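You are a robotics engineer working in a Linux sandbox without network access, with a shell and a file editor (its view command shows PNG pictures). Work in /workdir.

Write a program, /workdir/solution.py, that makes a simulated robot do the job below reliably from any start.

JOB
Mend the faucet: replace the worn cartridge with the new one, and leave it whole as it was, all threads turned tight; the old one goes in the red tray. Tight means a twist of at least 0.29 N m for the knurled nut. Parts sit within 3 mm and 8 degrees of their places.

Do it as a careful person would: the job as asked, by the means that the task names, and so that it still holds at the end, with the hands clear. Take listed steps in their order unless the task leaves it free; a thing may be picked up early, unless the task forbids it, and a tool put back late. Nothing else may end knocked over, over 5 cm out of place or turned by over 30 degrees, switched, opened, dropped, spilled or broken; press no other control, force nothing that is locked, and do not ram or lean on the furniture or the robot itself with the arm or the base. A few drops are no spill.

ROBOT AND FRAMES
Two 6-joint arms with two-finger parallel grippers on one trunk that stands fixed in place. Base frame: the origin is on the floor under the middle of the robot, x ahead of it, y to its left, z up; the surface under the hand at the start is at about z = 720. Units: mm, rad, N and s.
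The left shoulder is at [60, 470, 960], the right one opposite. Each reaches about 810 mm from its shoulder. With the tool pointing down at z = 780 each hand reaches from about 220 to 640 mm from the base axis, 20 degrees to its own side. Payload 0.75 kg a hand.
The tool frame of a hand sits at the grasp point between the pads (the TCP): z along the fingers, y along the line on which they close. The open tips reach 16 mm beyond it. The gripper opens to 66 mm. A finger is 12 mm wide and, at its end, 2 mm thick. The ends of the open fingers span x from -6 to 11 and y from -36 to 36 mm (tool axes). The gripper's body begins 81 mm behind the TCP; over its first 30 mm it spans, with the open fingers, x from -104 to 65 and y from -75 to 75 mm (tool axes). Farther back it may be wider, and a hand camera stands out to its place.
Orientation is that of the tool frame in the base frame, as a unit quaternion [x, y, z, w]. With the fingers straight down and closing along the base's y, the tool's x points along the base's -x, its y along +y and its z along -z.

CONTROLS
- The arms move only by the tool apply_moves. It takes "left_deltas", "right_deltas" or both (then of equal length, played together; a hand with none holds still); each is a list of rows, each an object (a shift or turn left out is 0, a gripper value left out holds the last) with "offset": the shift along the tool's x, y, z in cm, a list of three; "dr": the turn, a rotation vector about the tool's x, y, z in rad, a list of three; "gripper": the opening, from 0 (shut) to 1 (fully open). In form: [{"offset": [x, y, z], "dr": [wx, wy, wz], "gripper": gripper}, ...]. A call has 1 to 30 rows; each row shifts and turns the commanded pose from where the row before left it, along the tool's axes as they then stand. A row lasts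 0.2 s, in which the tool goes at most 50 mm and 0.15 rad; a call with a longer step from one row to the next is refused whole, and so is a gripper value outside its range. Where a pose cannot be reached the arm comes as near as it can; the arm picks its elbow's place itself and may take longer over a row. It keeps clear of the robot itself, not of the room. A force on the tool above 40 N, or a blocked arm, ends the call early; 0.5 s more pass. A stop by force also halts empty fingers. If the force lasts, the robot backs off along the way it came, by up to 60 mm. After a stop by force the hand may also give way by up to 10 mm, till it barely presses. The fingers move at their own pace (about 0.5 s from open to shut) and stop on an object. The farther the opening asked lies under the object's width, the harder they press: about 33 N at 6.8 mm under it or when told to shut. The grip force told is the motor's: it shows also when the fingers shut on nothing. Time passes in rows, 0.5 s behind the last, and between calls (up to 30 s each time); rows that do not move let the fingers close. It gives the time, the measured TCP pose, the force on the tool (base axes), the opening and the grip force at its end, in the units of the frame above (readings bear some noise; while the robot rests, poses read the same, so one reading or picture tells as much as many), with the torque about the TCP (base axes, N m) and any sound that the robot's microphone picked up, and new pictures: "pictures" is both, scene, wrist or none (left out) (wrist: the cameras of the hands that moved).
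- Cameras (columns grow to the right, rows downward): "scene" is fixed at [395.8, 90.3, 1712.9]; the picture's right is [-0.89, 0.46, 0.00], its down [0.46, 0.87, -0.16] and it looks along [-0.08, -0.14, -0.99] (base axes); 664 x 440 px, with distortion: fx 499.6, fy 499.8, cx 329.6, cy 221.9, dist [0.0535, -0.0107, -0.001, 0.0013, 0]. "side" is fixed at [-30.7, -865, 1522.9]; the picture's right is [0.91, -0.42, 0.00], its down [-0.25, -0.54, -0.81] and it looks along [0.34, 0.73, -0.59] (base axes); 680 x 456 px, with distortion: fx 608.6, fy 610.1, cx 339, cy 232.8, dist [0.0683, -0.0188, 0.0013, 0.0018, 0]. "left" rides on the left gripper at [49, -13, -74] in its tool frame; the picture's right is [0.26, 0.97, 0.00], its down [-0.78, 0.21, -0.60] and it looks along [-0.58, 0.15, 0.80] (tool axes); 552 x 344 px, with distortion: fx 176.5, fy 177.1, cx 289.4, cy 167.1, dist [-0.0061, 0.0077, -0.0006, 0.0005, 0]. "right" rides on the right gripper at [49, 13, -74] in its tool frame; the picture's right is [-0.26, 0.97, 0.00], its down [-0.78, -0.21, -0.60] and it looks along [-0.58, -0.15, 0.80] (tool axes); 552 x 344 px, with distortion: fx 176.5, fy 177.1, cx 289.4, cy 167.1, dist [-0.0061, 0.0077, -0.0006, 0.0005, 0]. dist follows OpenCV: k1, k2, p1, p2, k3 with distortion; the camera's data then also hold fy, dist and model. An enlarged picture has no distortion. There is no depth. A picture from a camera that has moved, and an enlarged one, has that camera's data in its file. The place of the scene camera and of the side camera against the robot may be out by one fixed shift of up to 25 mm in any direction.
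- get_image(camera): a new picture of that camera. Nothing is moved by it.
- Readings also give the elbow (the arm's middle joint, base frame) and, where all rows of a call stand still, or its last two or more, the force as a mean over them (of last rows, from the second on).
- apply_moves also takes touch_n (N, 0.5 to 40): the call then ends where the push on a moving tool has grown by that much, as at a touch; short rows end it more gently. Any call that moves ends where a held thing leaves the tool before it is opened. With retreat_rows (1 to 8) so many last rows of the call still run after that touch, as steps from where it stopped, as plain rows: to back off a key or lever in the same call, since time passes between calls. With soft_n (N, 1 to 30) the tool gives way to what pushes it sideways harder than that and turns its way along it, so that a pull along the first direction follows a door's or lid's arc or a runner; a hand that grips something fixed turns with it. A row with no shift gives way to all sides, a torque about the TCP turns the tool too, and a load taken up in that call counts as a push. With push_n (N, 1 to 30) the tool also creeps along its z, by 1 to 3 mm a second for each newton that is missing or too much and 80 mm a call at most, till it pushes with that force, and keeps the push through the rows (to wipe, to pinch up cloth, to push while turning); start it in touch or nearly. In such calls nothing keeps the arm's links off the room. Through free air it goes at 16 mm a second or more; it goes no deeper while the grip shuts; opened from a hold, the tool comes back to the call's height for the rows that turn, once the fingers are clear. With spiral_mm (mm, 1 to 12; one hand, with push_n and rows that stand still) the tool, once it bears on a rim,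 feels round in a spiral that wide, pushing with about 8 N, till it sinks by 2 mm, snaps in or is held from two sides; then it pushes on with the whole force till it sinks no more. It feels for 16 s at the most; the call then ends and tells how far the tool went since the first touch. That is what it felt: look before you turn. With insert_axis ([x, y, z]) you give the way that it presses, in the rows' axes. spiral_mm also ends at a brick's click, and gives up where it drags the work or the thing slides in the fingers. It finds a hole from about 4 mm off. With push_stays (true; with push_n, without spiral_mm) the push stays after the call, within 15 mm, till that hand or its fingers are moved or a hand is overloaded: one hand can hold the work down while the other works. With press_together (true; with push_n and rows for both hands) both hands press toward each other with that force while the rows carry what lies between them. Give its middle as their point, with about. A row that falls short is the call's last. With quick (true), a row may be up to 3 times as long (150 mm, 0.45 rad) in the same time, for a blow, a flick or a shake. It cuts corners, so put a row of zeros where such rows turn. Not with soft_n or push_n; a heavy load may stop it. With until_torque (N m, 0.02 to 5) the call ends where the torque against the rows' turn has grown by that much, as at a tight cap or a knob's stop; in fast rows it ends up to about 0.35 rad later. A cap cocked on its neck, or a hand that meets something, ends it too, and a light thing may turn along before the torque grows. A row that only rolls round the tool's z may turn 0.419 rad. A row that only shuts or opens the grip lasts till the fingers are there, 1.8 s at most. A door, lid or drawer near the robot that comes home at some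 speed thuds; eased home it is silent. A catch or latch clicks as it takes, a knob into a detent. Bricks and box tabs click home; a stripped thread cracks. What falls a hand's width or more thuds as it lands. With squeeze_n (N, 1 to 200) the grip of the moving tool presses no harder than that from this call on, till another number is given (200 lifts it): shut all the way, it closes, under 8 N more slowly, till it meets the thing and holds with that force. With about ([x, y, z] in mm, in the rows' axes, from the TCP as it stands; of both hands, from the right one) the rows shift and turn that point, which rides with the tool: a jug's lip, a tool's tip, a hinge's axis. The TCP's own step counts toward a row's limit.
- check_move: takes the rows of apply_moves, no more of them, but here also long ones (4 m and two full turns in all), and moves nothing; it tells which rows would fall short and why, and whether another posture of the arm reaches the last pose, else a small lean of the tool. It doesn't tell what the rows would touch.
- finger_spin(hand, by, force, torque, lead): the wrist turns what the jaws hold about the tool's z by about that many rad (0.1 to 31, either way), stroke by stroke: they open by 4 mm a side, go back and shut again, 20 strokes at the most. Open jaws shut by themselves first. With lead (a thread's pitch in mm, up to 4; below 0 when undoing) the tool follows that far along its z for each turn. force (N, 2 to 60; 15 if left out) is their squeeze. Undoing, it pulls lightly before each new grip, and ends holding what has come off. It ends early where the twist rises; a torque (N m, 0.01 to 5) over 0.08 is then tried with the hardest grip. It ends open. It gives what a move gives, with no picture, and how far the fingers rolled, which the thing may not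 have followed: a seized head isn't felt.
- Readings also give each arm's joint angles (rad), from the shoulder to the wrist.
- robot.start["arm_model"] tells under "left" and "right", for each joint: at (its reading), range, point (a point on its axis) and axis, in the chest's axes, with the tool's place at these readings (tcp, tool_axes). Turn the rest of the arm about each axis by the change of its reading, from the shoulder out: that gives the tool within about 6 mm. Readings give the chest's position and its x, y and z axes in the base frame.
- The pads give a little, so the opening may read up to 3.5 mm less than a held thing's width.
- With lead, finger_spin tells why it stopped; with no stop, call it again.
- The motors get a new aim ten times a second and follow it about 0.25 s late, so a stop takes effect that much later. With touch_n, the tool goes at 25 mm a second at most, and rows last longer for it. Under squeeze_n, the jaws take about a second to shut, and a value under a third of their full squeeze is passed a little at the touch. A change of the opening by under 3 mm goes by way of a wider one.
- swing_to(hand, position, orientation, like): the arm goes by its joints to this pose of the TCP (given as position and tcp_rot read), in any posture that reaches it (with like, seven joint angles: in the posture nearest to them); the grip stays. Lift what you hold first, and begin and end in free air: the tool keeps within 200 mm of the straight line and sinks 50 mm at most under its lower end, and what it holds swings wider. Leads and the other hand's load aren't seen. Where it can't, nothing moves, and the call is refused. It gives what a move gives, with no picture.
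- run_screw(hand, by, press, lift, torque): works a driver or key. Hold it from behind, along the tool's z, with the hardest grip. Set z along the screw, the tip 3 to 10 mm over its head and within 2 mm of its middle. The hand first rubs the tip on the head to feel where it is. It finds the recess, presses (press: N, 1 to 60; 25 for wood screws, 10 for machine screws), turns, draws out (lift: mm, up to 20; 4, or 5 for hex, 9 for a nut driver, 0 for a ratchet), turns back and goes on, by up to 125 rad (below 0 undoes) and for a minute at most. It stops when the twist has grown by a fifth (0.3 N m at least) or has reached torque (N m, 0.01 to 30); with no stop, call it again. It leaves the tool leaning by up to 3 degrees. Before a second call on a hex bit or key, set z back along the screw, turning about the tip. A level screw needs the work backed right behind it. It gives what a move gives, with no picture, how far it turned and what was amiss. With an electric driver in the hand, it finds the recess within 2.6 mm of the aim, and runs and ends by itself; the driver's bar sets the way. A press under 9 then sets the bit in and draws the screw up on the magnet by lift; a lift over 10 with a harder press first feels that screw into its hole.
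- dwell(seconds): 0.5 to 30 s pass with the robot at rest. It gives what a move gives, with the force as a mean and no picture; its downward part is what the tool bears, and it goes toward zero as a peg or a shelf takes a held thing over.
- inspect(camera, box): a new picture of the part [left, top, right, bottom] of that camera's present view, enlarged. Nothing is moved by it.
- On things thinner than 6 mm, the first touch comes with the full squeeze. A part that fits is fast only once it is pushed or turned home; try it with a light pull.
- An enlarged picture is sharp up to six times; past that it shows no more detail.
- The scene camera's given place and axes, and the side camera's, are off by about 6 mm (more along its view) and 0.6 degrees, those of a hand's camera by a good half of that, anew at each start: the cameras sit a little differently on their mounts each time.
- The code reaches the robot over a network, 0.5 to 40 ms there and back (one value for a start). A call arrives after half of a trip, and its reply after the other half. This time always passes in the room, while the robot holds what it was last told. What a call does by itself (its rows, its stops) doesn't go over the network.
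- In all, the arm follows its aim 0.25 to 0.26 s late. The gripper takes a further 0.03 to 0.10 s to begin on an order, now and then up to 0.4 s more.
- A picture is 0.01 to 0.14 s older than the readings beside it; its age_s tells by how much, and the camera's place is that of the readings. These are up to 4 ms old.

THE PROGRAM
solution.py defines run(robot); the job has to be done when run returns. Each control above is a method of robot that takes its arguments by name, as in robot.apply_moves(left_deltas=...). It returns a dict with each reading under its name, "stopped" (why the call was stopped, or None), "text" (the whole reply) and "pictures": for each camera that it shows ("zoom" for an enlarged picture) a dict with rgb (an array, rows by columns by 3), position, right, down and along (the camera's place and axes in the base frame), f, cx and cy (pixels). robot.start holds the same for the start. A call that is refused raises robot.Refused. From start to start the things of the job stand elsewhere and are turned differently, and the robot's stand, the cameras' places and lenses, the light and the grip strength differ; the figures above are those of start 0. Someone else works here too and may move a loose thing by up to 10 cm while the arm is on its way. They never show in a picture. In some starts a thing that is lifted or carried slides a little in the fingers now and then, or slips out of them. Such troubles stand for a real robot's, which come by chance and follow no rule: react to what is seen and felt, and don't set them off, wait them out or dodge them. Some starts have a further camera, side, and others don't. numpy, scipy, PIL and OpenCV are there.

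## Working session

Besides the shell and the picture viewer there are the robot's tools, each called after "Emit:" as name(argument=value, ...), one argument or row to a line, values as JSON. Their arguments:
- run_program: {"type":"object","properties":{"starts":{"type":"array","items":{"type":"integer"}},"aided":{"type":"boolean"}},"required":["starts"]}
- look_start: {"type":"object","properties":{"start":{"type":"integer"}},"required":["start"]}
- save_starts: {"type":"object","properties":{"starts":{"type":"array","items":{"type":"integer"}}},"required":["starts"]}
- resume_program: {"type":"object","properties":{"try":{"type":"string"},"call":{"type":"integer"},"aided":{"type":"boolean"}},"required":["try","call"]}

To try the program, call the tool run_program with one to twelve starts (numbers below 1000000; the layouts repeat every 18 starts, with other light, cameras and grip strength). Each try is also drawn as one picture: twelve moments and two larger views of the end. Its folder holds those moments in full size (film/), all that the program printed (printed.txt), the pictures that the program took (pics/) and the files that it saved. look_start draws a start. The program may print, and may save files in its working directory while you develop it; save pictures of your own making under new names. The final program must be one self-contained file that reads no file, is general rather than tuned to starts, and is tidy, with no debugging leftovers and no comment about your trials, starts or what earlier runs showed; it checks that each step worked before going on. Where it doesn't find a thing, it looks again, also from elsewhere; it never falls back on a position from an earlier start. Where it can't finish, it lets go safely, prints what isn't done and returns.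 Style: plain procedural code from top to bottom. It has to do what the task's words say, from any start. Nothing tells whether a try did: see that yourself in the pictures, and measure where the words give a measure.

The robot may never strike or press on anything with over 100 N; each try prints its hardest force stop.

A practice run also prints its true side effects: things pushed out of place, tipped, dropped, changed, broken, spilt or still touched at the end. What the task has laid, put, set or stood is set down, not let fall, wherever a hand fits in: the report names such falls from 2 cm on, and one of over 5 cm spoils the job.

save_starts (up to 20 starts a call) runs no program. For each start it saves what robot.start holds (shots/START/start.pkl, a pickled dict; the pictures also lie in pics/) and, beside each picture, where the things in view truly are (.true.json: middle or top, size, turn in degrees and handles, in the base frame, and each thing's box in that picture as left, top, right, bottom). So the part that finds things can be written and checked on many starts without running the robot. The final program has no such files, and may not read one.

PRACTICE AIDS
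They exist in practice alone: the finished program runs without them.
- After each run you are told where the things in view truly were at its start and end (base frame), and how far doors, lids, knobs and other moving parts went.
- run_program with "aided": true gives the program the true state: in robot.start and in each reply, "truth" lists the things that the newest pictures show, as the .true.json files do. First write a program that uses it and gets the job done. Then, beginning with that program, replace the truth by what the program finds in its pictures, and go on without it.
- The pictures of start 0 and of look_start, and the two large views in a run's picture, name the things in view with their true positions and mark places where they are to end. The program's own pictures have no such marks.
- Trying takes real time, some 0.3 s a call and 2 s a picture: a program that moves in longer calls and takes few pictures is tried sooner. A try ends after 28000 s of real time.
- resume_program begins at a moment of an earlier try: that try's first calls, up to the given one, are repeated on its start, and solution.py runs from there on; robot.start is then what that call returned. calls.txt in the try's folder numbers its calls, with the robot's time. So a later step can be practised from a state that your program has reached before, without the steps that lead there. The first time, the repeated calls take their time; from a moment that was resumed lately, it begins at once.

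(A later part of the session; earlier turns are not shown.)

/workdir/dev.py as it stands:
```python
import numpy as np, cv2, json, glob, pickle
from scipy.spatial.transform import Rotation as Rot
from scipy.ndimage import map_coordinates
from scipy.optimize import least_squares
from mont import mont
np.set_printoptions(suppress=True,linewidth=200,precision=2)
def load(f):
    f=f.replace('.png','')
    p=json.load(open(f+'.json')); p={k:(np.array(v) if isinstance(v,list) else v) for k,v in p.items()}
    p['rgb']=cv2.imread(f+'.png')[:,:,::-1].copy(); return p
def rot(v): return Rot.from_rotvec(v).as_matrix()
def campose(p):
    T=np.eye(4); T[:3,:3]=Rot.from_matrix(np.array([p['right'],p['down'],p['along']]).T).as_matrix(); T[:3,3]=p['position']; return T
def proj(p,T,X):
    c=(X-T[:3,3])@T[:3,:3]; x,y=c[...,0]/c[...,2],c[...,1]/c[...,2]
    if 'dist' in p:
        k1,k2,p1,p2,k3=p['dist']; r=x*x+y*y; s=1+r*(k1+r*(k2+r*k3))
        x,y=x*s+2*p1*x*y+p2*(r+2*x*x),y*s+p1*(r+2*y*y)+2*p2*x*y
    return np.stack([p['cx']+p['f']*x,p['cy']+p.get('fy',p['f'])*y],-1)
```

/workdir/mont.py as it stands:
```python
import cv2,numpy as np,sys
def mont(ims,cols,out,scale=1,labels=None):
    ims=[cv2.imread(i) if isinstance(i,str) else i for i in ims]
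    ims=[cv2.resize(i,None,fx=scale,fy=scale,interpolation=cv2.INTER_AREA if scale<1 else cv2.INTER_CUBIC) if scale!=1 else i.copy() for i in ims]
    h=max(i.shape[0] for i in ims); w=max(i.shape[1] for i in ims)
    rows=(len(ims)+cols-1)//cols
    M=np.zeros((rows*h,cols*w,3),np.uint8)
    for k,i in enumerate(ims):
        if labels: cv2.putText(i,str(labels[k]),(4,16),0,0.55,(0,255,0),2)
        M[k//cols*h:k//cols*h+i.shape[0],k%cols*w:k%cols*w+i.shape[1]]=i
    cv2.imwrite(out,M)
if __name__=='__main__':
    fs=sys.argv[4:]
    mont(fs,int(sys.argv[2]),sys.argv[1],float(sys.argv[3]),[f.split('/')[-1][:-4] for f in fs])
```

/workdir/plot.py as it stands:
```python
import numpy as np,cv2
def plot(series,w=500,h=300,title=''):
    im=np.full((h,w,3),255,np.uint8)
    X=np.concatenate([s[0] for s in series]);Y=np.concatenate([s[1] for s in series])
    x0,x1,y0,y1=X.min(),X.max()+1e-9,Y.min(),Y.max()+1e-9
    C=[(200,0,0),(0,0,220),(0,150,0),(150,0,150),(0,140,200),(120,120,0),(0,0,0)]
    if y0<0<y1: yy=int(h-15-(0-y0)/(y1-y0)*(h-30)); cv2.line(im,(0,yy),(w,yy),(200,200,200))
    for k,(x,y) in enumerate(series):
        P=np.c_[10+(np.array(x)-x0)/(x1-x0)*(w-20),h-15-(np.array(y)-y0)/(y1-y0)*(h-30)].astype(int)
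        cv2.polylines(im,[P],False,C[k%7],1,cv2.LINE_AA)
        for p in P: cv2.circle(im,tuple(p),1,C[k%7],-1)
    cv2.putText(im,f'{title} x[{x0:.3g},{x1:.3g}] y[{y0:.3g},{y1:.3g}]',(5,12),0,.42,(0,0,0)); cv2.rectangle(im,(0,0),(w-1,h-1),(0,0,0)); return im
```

```bash
cd /workdir; tail -75 runs/016_start16/log.txt | cut -c1-170; echo; sed -n 1,14p runs/016_start0/log.txt | cut -c1-500; tail -75 runs/016_start0/log.txt | cut -c1-170; grep -c STOP runs/016*/log.txt
```

```text
      settle [ 0.46 -0.03  0.9 ] [-0.16 -0.32  0.08]
lean 3.0
        . 32.2 l 10 [425.9  38.1 967.5] lag [-1  9  7  1  4 -3] F [-20  25  -9] -0.03 w 66.0 0.1   
      settle [-0.26 -1.18  2.5 ] [-0.5  -0.24 -0.02]
        . 33.0 l 1 [426.4  36.6 967.7] lag [-1 35 11 -3 -1 -3] F [ 19 -22   6] -0.05 w 66.0 0.1   
      settle [-0.76  0.32  2.3 ] [-0.14 -0.03 -0.02]
        . 33.8 l 1 [426.3  36.8 969.8] lag [-1 38  3 -3  2 -3] F [-10  12 -10] 0.0 w 66.0 0.1   
      settle [-0.66  0.12  0.2 ] [-0.14 -0.03 -0.02]
        . 34.5 l 1 [424.7  36.4 968.8] lag [-1 41  2  3 -1 -2] F [ 3 -4 -3] -0.01 w 66.0 0.1   
      settle [0.94 0.52 1.2 ] [-0.13 -0.54 -0.01]
        . 35.2 l 1 [425.7  37.9 970.4] lag [-2 43 -4 -2  8 -3] F [-8 12 -8] -0.02 w 66.0 0.0   
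      settle [-0.06 -0.98 -0.4 ] [-0.5  -0.24 -0.02]
        . 36.2 l 1 [425.   36.3 970.5] lag [ 0 39  2  0  1 -1] F [ 8 -8  1] -0.02 w 66.0 0.0   
      settle [ 0.64  0.62 -0.5 ] [-0.09 -0.18 -0.01]
        . 37.0 l 1 [425.   36.2 970.7] lag [ 1 36  5  0 -1  0] F [ 0  0 -4] 0.01 w 66.0 0.1   
      settle [ 0.64  0.72 -0.7 ] [-0.04 -0.08 -0.01]
        . 37.7 l 1 [425.   36.3 970.8] lag [ 2 36  5  1 -1  3] F [ 7 -8  0] 0.0 w 66.0 0.1   
      settle [ 0.64  0.62 -0.8 ] [-0.04 -0.08 -0.01]
        . 38.5 l 1 [426.2  37.4 971.1] lag [ 0 35  4  2  0  3] F [ 16 -22   7] 0.06 w 66.0 0.1   
      settle [-0.56 -0.48 -1.1 ] [-0.04 -0.08 -0.12]
        . 39.2 l 1 [426.2  37.5 971.1] lag [-1 33  4  2  0  4] F [ 16 -21   7] 0.04 w 66.0 0.0   
      settle [-0.56 -0.58 -1.1 ] [-0.04 -0.08 -0.12]
        . 40.0 l 1 [426.1  38.  969.4] lag [-3 34  6  2  1 -1] F [-6  8 -7] 0.02 w 66.0 0.1   
      settle [-0.46 -1.08  0.6 ] [-0.24 -0.23  0.14]
        . 40.8 l 1 [426.5  37.4 971.4] lag [-4 36 -2  2  8 -5] F [-6  8 -6] 0.01 w 66.0 0.1   
      settle [-0.86 -0.48 -1.4 ] [-0.04 -0.07  0.14]
        . 41.5 l 1 [425.9  37.  971.7] lag [-4 32  2  1  5 -6] F [-10  13  -8] -0.01 w 66.0 0.1   
      settle [-0.26 -0.08 -1.7 ] [0.01 0.03 0.14]
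lean 7.5
        . 43.0 l 4 [442.9  13.  927.8] lag [ 1 10  3 -1 13 -3] F [-16  20  -2] 0.0 w 66.0 0.0   
      settle [2.1 1.  2.2] [-0.43 -0.22  0.08]
        . 43.7 l 1 [444.6  11.  925.9] lag [ 4 32 16 -1 -9  4] F [ 17 -22   5] 0.05 w 66.0 0.0   
      settle [0.4 3.  4.1] [0.17 0.26 0.08]
        . 44.9 l 3 [444.8  14.  926.2] lag [ 4 38 13 -3 -4  2] F [-10  11  -7] 0.03 w 66.0 0.1   
      settle [ 0.2 -0.   3.8] [-0.38 -0.12  0.07]
        . 45.6 l 1 [445.8  14.9 930.3] lag [ 1 42 -1 -2  8  1] F [-11  12  -9] 0.04 w 66.0 0.0   
      settle [-0.8 -0.9 -0.3] [-0.27 -0.17 -0.02]
        . 46.4 l 1 [445.8  14.9 930.5] lag [-2 43 -3 -3 10  0] F [ 7 -8  0] -0.03 w 66.0 0.0   
      settle [-0.8 -0.9 -0.5] [-0.27 -0.17 -0.02]
        . 47.1 l 1 [445.5  14.2 931.2] lag [-2 43 -7 -5 12 -1] F [-10  12  -8] 0.01 w 66.0 0.0   
      settle [-0.5 -0.2 -1.2] [-0.23 -0.06  0.08]
lean 7.5
        . 50.9 l 16 [444.8  12.6 925.9] lag [-2 47  0  0  2 -6] F [ 7 -8 -3] -0.02 w 66.0 0.0   
      settle [0.2 1.4 4.1] [ 0.16 -0.13  0.26]
        . 51.7 l 1 [445.1  12.2 932.9] lag [ -1  56 -21   3  17  -4] F [-8  9 -8] 0.01 w 66.0 0.0   
      settle [-0.1  1.8 -2.9] [ 0.25 -0.01  0.04]
        . 52.5 l 1 [443.4  16.3 920.9] lag [ -1  17 -17   0   7   2] F [ 4 -4  5] 0.02 w 66.0 0.0   
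      settle [ 1.6 -2.3  9.1] [-1.49 -1.11 -0.32]
        . 53.4 l 1 [445.9  13.4 922.2] lag [-1 43  7 -3  0  0] F [-3  4 -7] 0.03 w 66.0 0.0   
      settle [-0.9  0.6  7.8] [-0.7  -0.45  0.02]
        . 54.1 l 1 [445.5  13.6 923.8] lag [ 0 52  7 -5 -3 -2] F [-4  7 -8] 0.0 w 66.0 0.0   
      settle [-0.5  0.4  6.2] [-0.82 -0.47  0.13]
        . 54.9 l 1 [444.3  13.3 925.9] lag [ 0 51 19 -1 -9 -1] F [ 3 -3 -8] 0.01 w 66.0 0.0   
      settle [0.7 0.7 4.1] [-0.54 -0.65  0.04]
        . 55.8 l 1 [445.2  13.7 933.9] lag [-1 50  6  4  0 -2] F [ 21 -26   2] -0.01 w 66.0 0.0   
      settle [-0.2  0.3 -3.9] [-0.14 -0.33  0.04]
        . 56.5 l 1 [445.7  14.5 925. ] lag [-1 19 -9  2 10 -4] F [-22  25  -6] 0.02 w 66.0 0.1   
      settle [-0.7 -0.5  5. ] [-0.99 -0.75  0.05]
        . 57.2 l 1 [445.1  14.7 926.9] lag [-2 34 13  1 -2 -5] F [-11  12  -8] 0.08 w 66.0 0.0   
      settle [-0.1 -0.7  3.1] [-0.99 -0.75  0.05]
        . 58.0 l 1 [446.   14.7 928.9] lag [-2 38  6 -2  2 -6] F [-8 11 -7] -0.05 w 66.0 0.0   
      settle [-1.  -0.7  1.1] [-0.93 -0.5   0.04]
        . 58.8 l 1 [445.5  13.7 929.9] lag [-4 44 -6  2  9 -7] F [-5  6 -5] -0.02 w 66.0 0.1   
      settle [-0.5  0.3  0.1] [-0.63 -0.79  0.04]
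        . 59.5 l 1 [445.2  13.7 928.4] lag [-4 41  6  5 -1 -8] F [ 21 -26   4] 0.0 w 66.0 0.1   
      settle [-0.2  0.3  1.6] [-0.63 -0.79  0.04]
        . 60.2 l 1 [445.7  14.1 927.5] lag [-4 46  3  1 -3 -1] F [ 13 -14  -2] -0.06 w 66.0 0.0   
      settle [-0.7 -0.1  2.5] [-0.89 -0.64 -0.43]
        . 61.1 l 1 [444.3  15.3 927.7] lag [-4 46 10 -2  0  3] F [ 21 -26   3] 0.03 w 66.0 0.0   
      settle [ 0.7 -1.3  2.3] [-1.18 -0.92 -0.2 ]
        . 61.9 l 1 [445.1  13.3 928.5] lag [-4 44 16 -1 -6  2] F [ 25 -29   5] 0.04 w 66.0 0.1   
lean 7.5
        . 68.5 l 30 [444.4  12.2 924.7] lag [ -1  59 -11  -2   8   9] F [ 4 -5 -4] 0.02 w 66.0 0.1   
        . 72.3 l 21 [443.9  12.1 925.6] lag [  0  58 -11  -3   8 564] F [ 6 -7 -4] 0.38 w 66.0 0.1   
      settle [1.1 1.9 4.4] [  2.33  -3.29 -31.7 ]

        . 1.4 l 1 [ 334.5  276.3 1070.5] lag [ 1 32 -4  1 -6  1] F [ 13 -10   6] 0.02 w 66.1 0.0 swing  
        . 2.4 r 1 [ 335.1 -277.8 1070.5] lag [ -4  29  -1   1 -10  -2] F [14  8  6] 0.05 w 66.1 0.1 swing  
{'stopped': None, 'text': '1.86 times; it has an f, cx and cy of its own', '1.86 times; it has an f, cx and cy of its own': ''}
        . 3.6 l 3 [ 333.5  277.2 1070. ] lag [ 1 30  0  0 -6  3] F [12 -9  5] 0.0 w 66.1 0.0   
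        . 4.9 l 3 [ 333.6  277.7 1069.9] lag [ 0 30  1 -2 -5  2] F [12 -7  4] -0.03 w 39.9 0.1   
        . 6.3 l 3 [ 332.8  277.4 1069.9] lag [ 1 27  3  0 -6  3] F [10 -9  3] 0.02 w 9.9 0.0   
        . 7.6 l 3 [ 332.8  277.9 1069.8] lag [ 1 27  4 -2 -6  3] F [ 8 -5  1] 0.01 w 66.1 0.0   
{'stopped': None, 'text': '1.86 times; it has an f, cx and cy of its own', '1.86 times; it has an f, cx and cy of its own': ''}
        . 8.8 r 3 [ 332.8 -278.6 1070.6] lag [-3 27  1  2 -1 -1] F [7 5 0] 0.01 w 66.1 0.0   
        . 10.1 r 3 [ 332.5 -278.3 1070.4] lag [ 0 25  4  0 -5  2] F [13  8  8] 0.05 w 39.9 0.1   
        . 11.4 r 3 [ 332.  -278.2 1070.3] lag [-1 24  6  3 -5  1] F [ 6  4 -1] 0.01 w 9.9 0.1   
        . 12.9 r 3 [ 331.6 -278.7 1070.5] lag [-1 24  5  2 -2  1] F [ 5  5 -1] 0.0 w 65.7 0.0   
right [445. -86. 826.]
lean 0.0
        . 112.9 r 1 [273.9  28.6 929.6] lag [  0  16 -12   1  12  -4] F [ 5 12  6] -0.02 w 65.7 0.1   
      settle [1.1  0.73 0.4 ] [ 0.92 -0.35 -0.28]
        . 113.6 r 1 [274.2  29.  929.1] lag [  0  33 -11   1  12  -3] F [-1  0 -2] 0.04 w 65.7 0.2   
      settle [0.8  0.33 0.9 ] [ 0.76 -0.32 -0.02]
        . 114.3 r 1 [274.1  28.7 929.2] lag [  1  35 -12   3  17  -3] F [ -5 -13  -6] 0.02 w 65.7 0.0   
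      settle [0.9  0.63 0.8 ] [ 0.82 -0.42 -0.02]
        . 115.0 r 1 [274.9  29.3 929.2] lag [  2  35 -11   0  16  -2] F [3 9 0] 0.0 w 65.7 0.1   
      settle [0.1  0.03 0.8 ] [ 0.63 -0.13 -0.02]
lean 0.0
        . 116.8 r 6 [275.1  29.1 890.3] lag [  1   8 -21   0  27  -4] F [2 6 6] -0.01 w 65.7 0.0   
      settle [-0.1   0.23 -0.3 ] [ 0.28 -0.22 -0.02]
lean 0.0
        . 118.5 r 6 [275.   28.9 855.4] lag [ 0  5 -9  1 12  2] F [2 4 6] -0.03 w 65.7 0.1   
      settle [0.   0.43 4.6 ] [-0.1  -0.06  0.39]
        . 119.2 r 1 [275.5  29.4 861.2] lag [-1 36 -5  1 15  5] F [ -5 -13  -4] -0.05 w 65.7 0.1   
      settle [-0.5  -0.07 -1.2 ] [ 0.16 -0.03  0.3 ]
lean 0.0
        . 120.5 r 4 [276.2  31.5 846. ] lag [ -1   8 -19   0  19   5] F [3 6 5] -0.01 w 65.7 0.2   
      settle [-1.2  -2.17 -1.  ] [-0.22  0.13 -0.02]
        . 121.4 r 1 [273.9  26.2 844.3] lag [ -1   8 -15   0  11   0] F [-2 -3  3] -0.02 w 65.7 0.1   
      settle [1.1  3.13 0.7 ] [ 1.14 -0.48 -0.28]
        . 122.5 r 3 [274.1  26.9 841.8] lag [ -1  11 -10  -1  11   0] F [4 9 4] 0.0 w 65.7 0.1   
      settle [0.9  2.43 3.2 ] [ 0.92 -0.35 -0.02]
        . 123.2 r 1 [275.8  31.6 846.5] lag [-1 35 -3  1 15 -2] F [ -5 -12  -5] -0.04 w 65.7 0.1   
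      settle [-0.8  -2.27 -1.5 ] [-0.1  -0.06 -0.02]
        . 123.9 r 1 [275.5  30.1 847.1] lag [ -2  36 -11   2   6  -2] F [ 5 12 -2] -0.04 w 65.7 0.1   
      settle [-0.5  -0.77 -2.1 ] [ 0.44 -0.26 -0.02]
        . 124.6 r 1 [274.8  28.7 847. ] lag [ -2  35 -13   2  15  -3] F [ 7 18  0] -0.07 w 65.7 0.1   
      settle [ 0.2   0.63 -2.  ] [ 0.82 -0.42 -0.02]
        . 125.3 r 1 [274.8  28.6 847. ] lag [ -2  34 -16   3  22  -4] F [ 3  8 -1] -0.02 w 65.7 0.0   
      settle [ 0.2   0.73 -2.  ] [ 0.82 -0.42 -0.02]
        . 126.1 r 1 [275.9  30.3 846.8] lag [ -3  32 -16   3  16  -5] F [ 8 15  1] 0.0 w 65.7 0.0   
      settle [-0.9  -0.97 -1.8 ] [ 0.22 -0.13 -0.02]
        . 126.8 r 1 [274.9  28.  842.5] lag [-3 30 -2  2  6 -5] F [ 9 20  0] -0.01 w 65.7 0.2   
      settle [0.1  1.33 2.5 ] [ 0.54 -0.19 -0.02]
        . 127.5 r 1 [274.8  28.8 843.5] lag [-3 35  8  0  9 -4] F [ -4 -10  -6] 0.01 w 65.7 0.0   
      settle [0.2  0.53 1.5 ] [ 0.48 -0.1  -0.02]
lean 0.0
        . 128.6 r 3 [275.4  31.8 843.2] lag [-2 35 -9 -2 13  3] F [ 6 16  0] 0.05 w 65.7 0.1   
      settle [-0.4  -2.47 -3.2 ] [-0.38  0.16 -0.02]
        . 129.3 r 1 [273.5  27.7 841.2] lag [-1  1 -7  0  8  2] F [1 5 5] 0.03 w 65.7 0.0   
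      settle [ 1.5   1.63 -1.2 ] [ 0.67 -0.39 -0.02]
        . 130.1 r 1 [273.5  27.6 839.4] lag [-1  2 -5  1 13  5] F [3 6 5] -0.02 w 65.7 0.1   
      settle [1.5  1.73 0.6 ] [ 0.67 -0.39  0.14]
        . 130.8 r 1 [274.   28.5 839.1] lag [ 0  1 -1  3 11 -1] F [1 6 5] -0.06 w 65.7 0.1   
      settle [1.   0.83 0.9 ] [ 0.28 -0.22 -0.28]
        . 131.5 r 1 [274.2  29.7 838.9] lag [ 0  3  0  5  8 -1] F [0 3 3] 0.0 w 65.7 0.0   
      settle [ 0.8  -0.37  1.1 ] [-0.03 -0.16 -0.02]
        . 132.3 r 1 [274.4  26.4 837.4] lag [ 1  8 -2 -1 11 -2] F [ -7 -16   1] -0.01 w 65.7 0.0   
      settle [0.6  2.93 2.6 ] [ 1.05 -0.13 -0.18]
        . 133.0 r 1 [276.1  31.  842. ] lag [ 1 35 -5 -2 18 -3] F [ -6 -12  -5] 0.02 w 65.7 0.1   
      settle [-1.1  -1.67 -2.  ] [ 0.1   0.06 -0.12]
        . 133.9 r 1 [274.9  28.9 842.2] lag [ 0 34 -9  0  8 -2] F [ 4  9 -3] -0.03 w 65.7 0.0   
      settle [ 0.1   0.43 -2.2 ] [ 0.67 -0.39  0.14]
        . 134.6 r 1 [274.8  28.5 842.3] lag [-1 31 -8  1 13 -1] F [ 1  4 -2] -0.02 w 65.7 0.0   
      settle [ 0.2   0.83 -2.3 ] [ 0.67 -0.39  0.14]
        . 135.3 r 1 [275.5  29.5 839.8] lag [ -2   6 -10   2  12   0] F [0 0 4] 0.0 w 65.7 0.1   
      settle [-0.5  -0.17  0.2 ] [ 0.44 -0.26  0.14]
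lean 0.0
        . 137.2 r 7 [274.9  28.8 870.7] lag [-1 59 -8 -2 12  1] F [-1 -3 -8] 0.0 w 65.7 0.1   
      settle [0.1  0.53 9.3 ] [ 1.33 -0.36 -0.02]
        . 137.9 r 1 [275.3  30.3 881.1] lag [ 0 60 -8 -3 14  5] F [ -1  -3 -10] 0.02 w 65.7 0.0   
      settle [-0.3  -0.97 -1.1 ] [ 1.02 -0.29  0.14]
        . 138.7 r 1 [275.5  30.8 883.3] lag [  0  54 -11  -3  14   6] F [10 20 -2] 0.02 w 65.7 0.1   
      settle [-0.5  -1.47 -3.3 ] [ 0.7  -0.23  0.14]
        . 139.4 r 1 [274.9  31.  882.2] lag [ 1 51 -9 -3  8  2] F [12 29 -1] -0.06 w 65.7 0.0   
      settle [ 0.1  -1.67 -2.2 ] [ 0.54 -0.19 -0.28]
        . 140.1 r 1 [274.   30.1 882.2] lag [  2  49 -12   0  12  -3] F [ 3  8 -4] 0.05 w 65.7 0.1   
      settle [ 1.   -0.77 -2.2 ] [ 0.73 -0.48 -0.18]
        . 140.8 r 1 [275.   30.6 882.6] lag [  2  51 -21   3  18   0] F [10 25  1] 0.06 w 65.7 0.0   
      settle [-0.   -1.27 -2.6 ] [ 0.67 -0.39  0.14]
        . 141.5 r 1 [275.2  30.4 882.1] lag [  3  50 -23   1  17   5] F [10 22  0] -0.02 w 65.7 0.0   
      settle [-0.2  -1.07 -2.1 ] [ 0.7  -0.23  0.14]
        . 142.3 r 1 [274.8  29.5 880.3] lag [  3  48 -18   2  13   6] F [10 25  2] -0.04 w 65.7 0.0   
      settle [ 0.2  -0.17 -0.3 ] [ 0.76 -0.32  0.14]
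runs/016_start0/log.txt:0
runs/016_start1/log.txt:0
runs/016_start11/log.txt:0
runs/016_start16/log.txt:0
runs/016_start5/log.txt:0
runs/016_start9/log.txt:0
```

```bash
cd /workdir && cat > lagplot.py <<'E'
from dev import *
from plot import plot
import re,sys
ims=[]
for d in sorted(glob.glob(f'runs/{sys.argv[1]}_*')):
    L=np.array([[int(x) for x in re.search(r'lag \[(.*?)\]',l).group(1).split()] for l in open(d+'/log.txt') if ' lag [' in l]).clip(-60,90)
    ims.append(plot([(np.arange(len(L)),L[:,j]) for j in range(6)],900,330,d))
mont(ims,2,'v/a.png')
E
python3 lagplot.py 016
```

```text
(no output)
```

View /workdir/v/a.png

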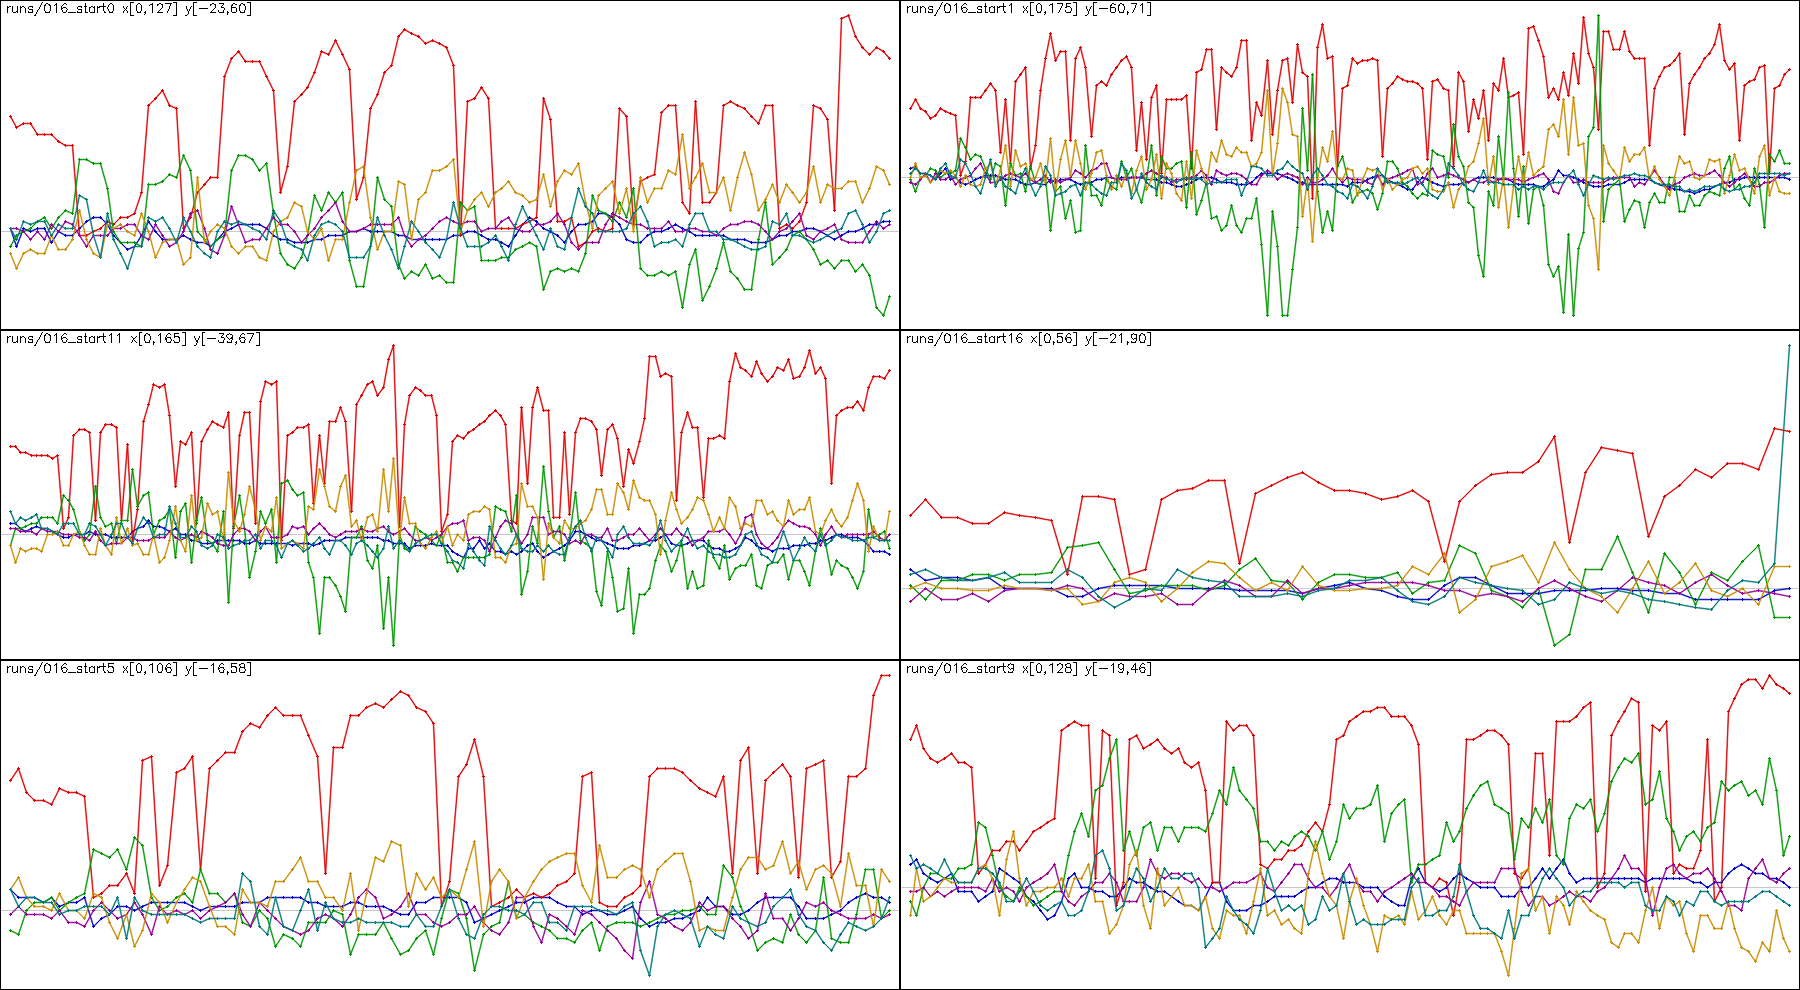

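View /workdir/runs/016_start16/film.png

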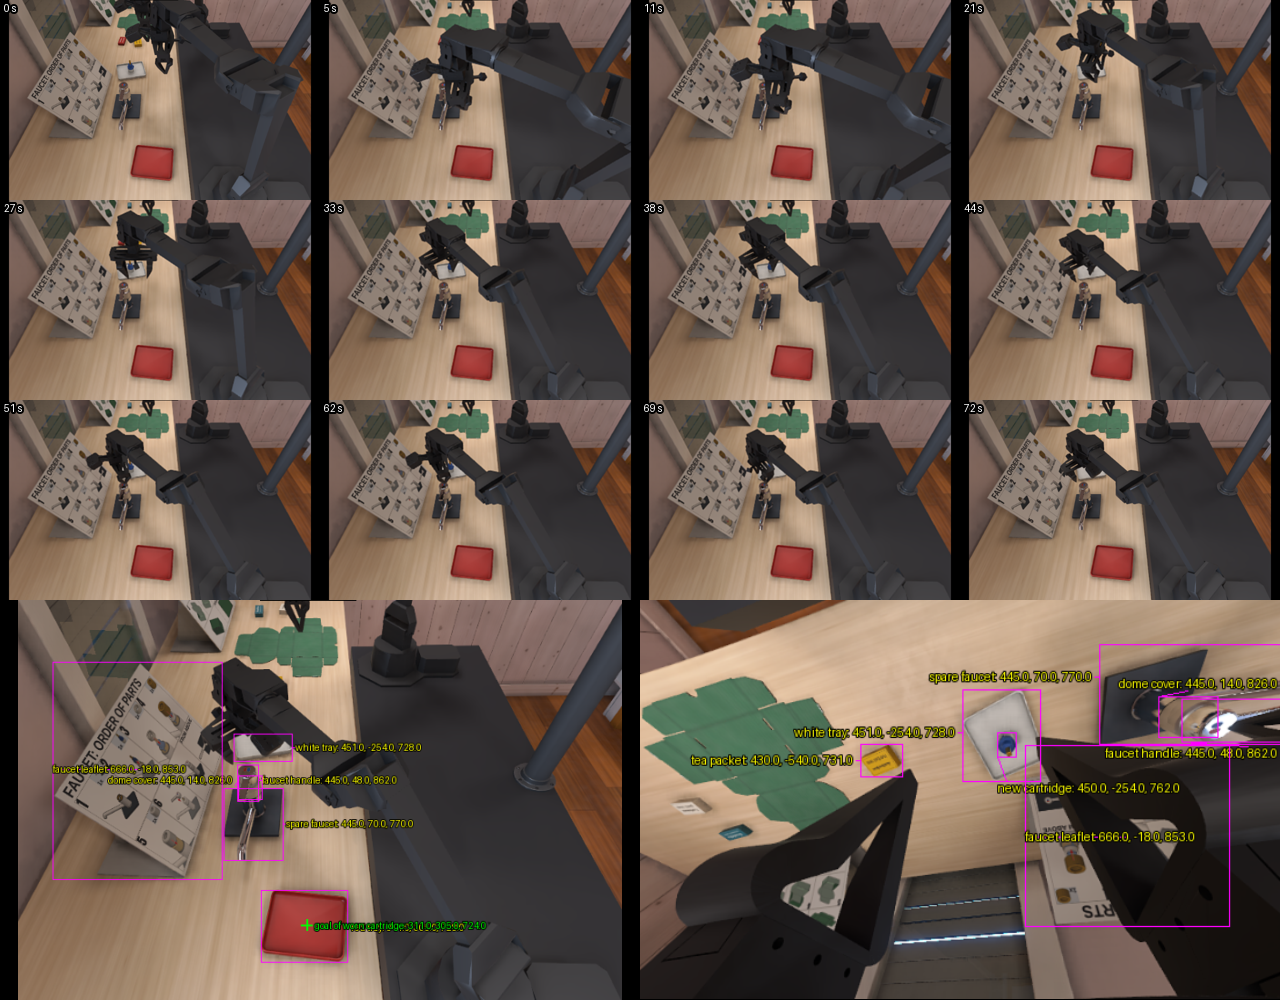

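```bash
cd /workdir && cat >> dev.py <<'E'
def kept(f):
    out=[]
    with open(f,'rb') as h:
        while True:
            try: out.append(pickle.load(h))
            except Exception: return out
E
python3 - <<'E'
from dev import *
ims=[]
for s in(0,9):
    S=kept(f'runs/016_start{s}/shots.pkl')
    ims+=[x[2]['rgb'][:,:,::-1] for x in S if x[0]=='fingers']
    print({k:v for k,v in S[3][2].items() if k!='rgb'},S[3][2]['rgb'].shape)
mont([(255*(i/255)**.6).astype(np.uint8) for i in ims],3,'v/a.png',1.1)
E
```

```text
{'position': array([ 286.6,  262.3, 1144.6]), 'right': array([-0.26,  0.97,  0.02]), 'down': array([0.79, 0.2 , 0.59]), 'along': array([ 0.56,  0.17, -0.81]), 'f': 304.6, 'cx': 275.3, 'cy': 219.7, 'age_s': 0.099} (347, 552, 3)
{'position': array([ 285. ,  262.1, 1144.7]), 'right': array([-0.26,  0.97,  0.02]), 'down': array([0.79, 0.2 , 0.58]), 'along': array([ 0.56,  0.17, -0.81]), 'f': 304.6, 'cx': 275.3, 'cy': 219.7, 'age_s': 0.098} (347, 552, 3)
```

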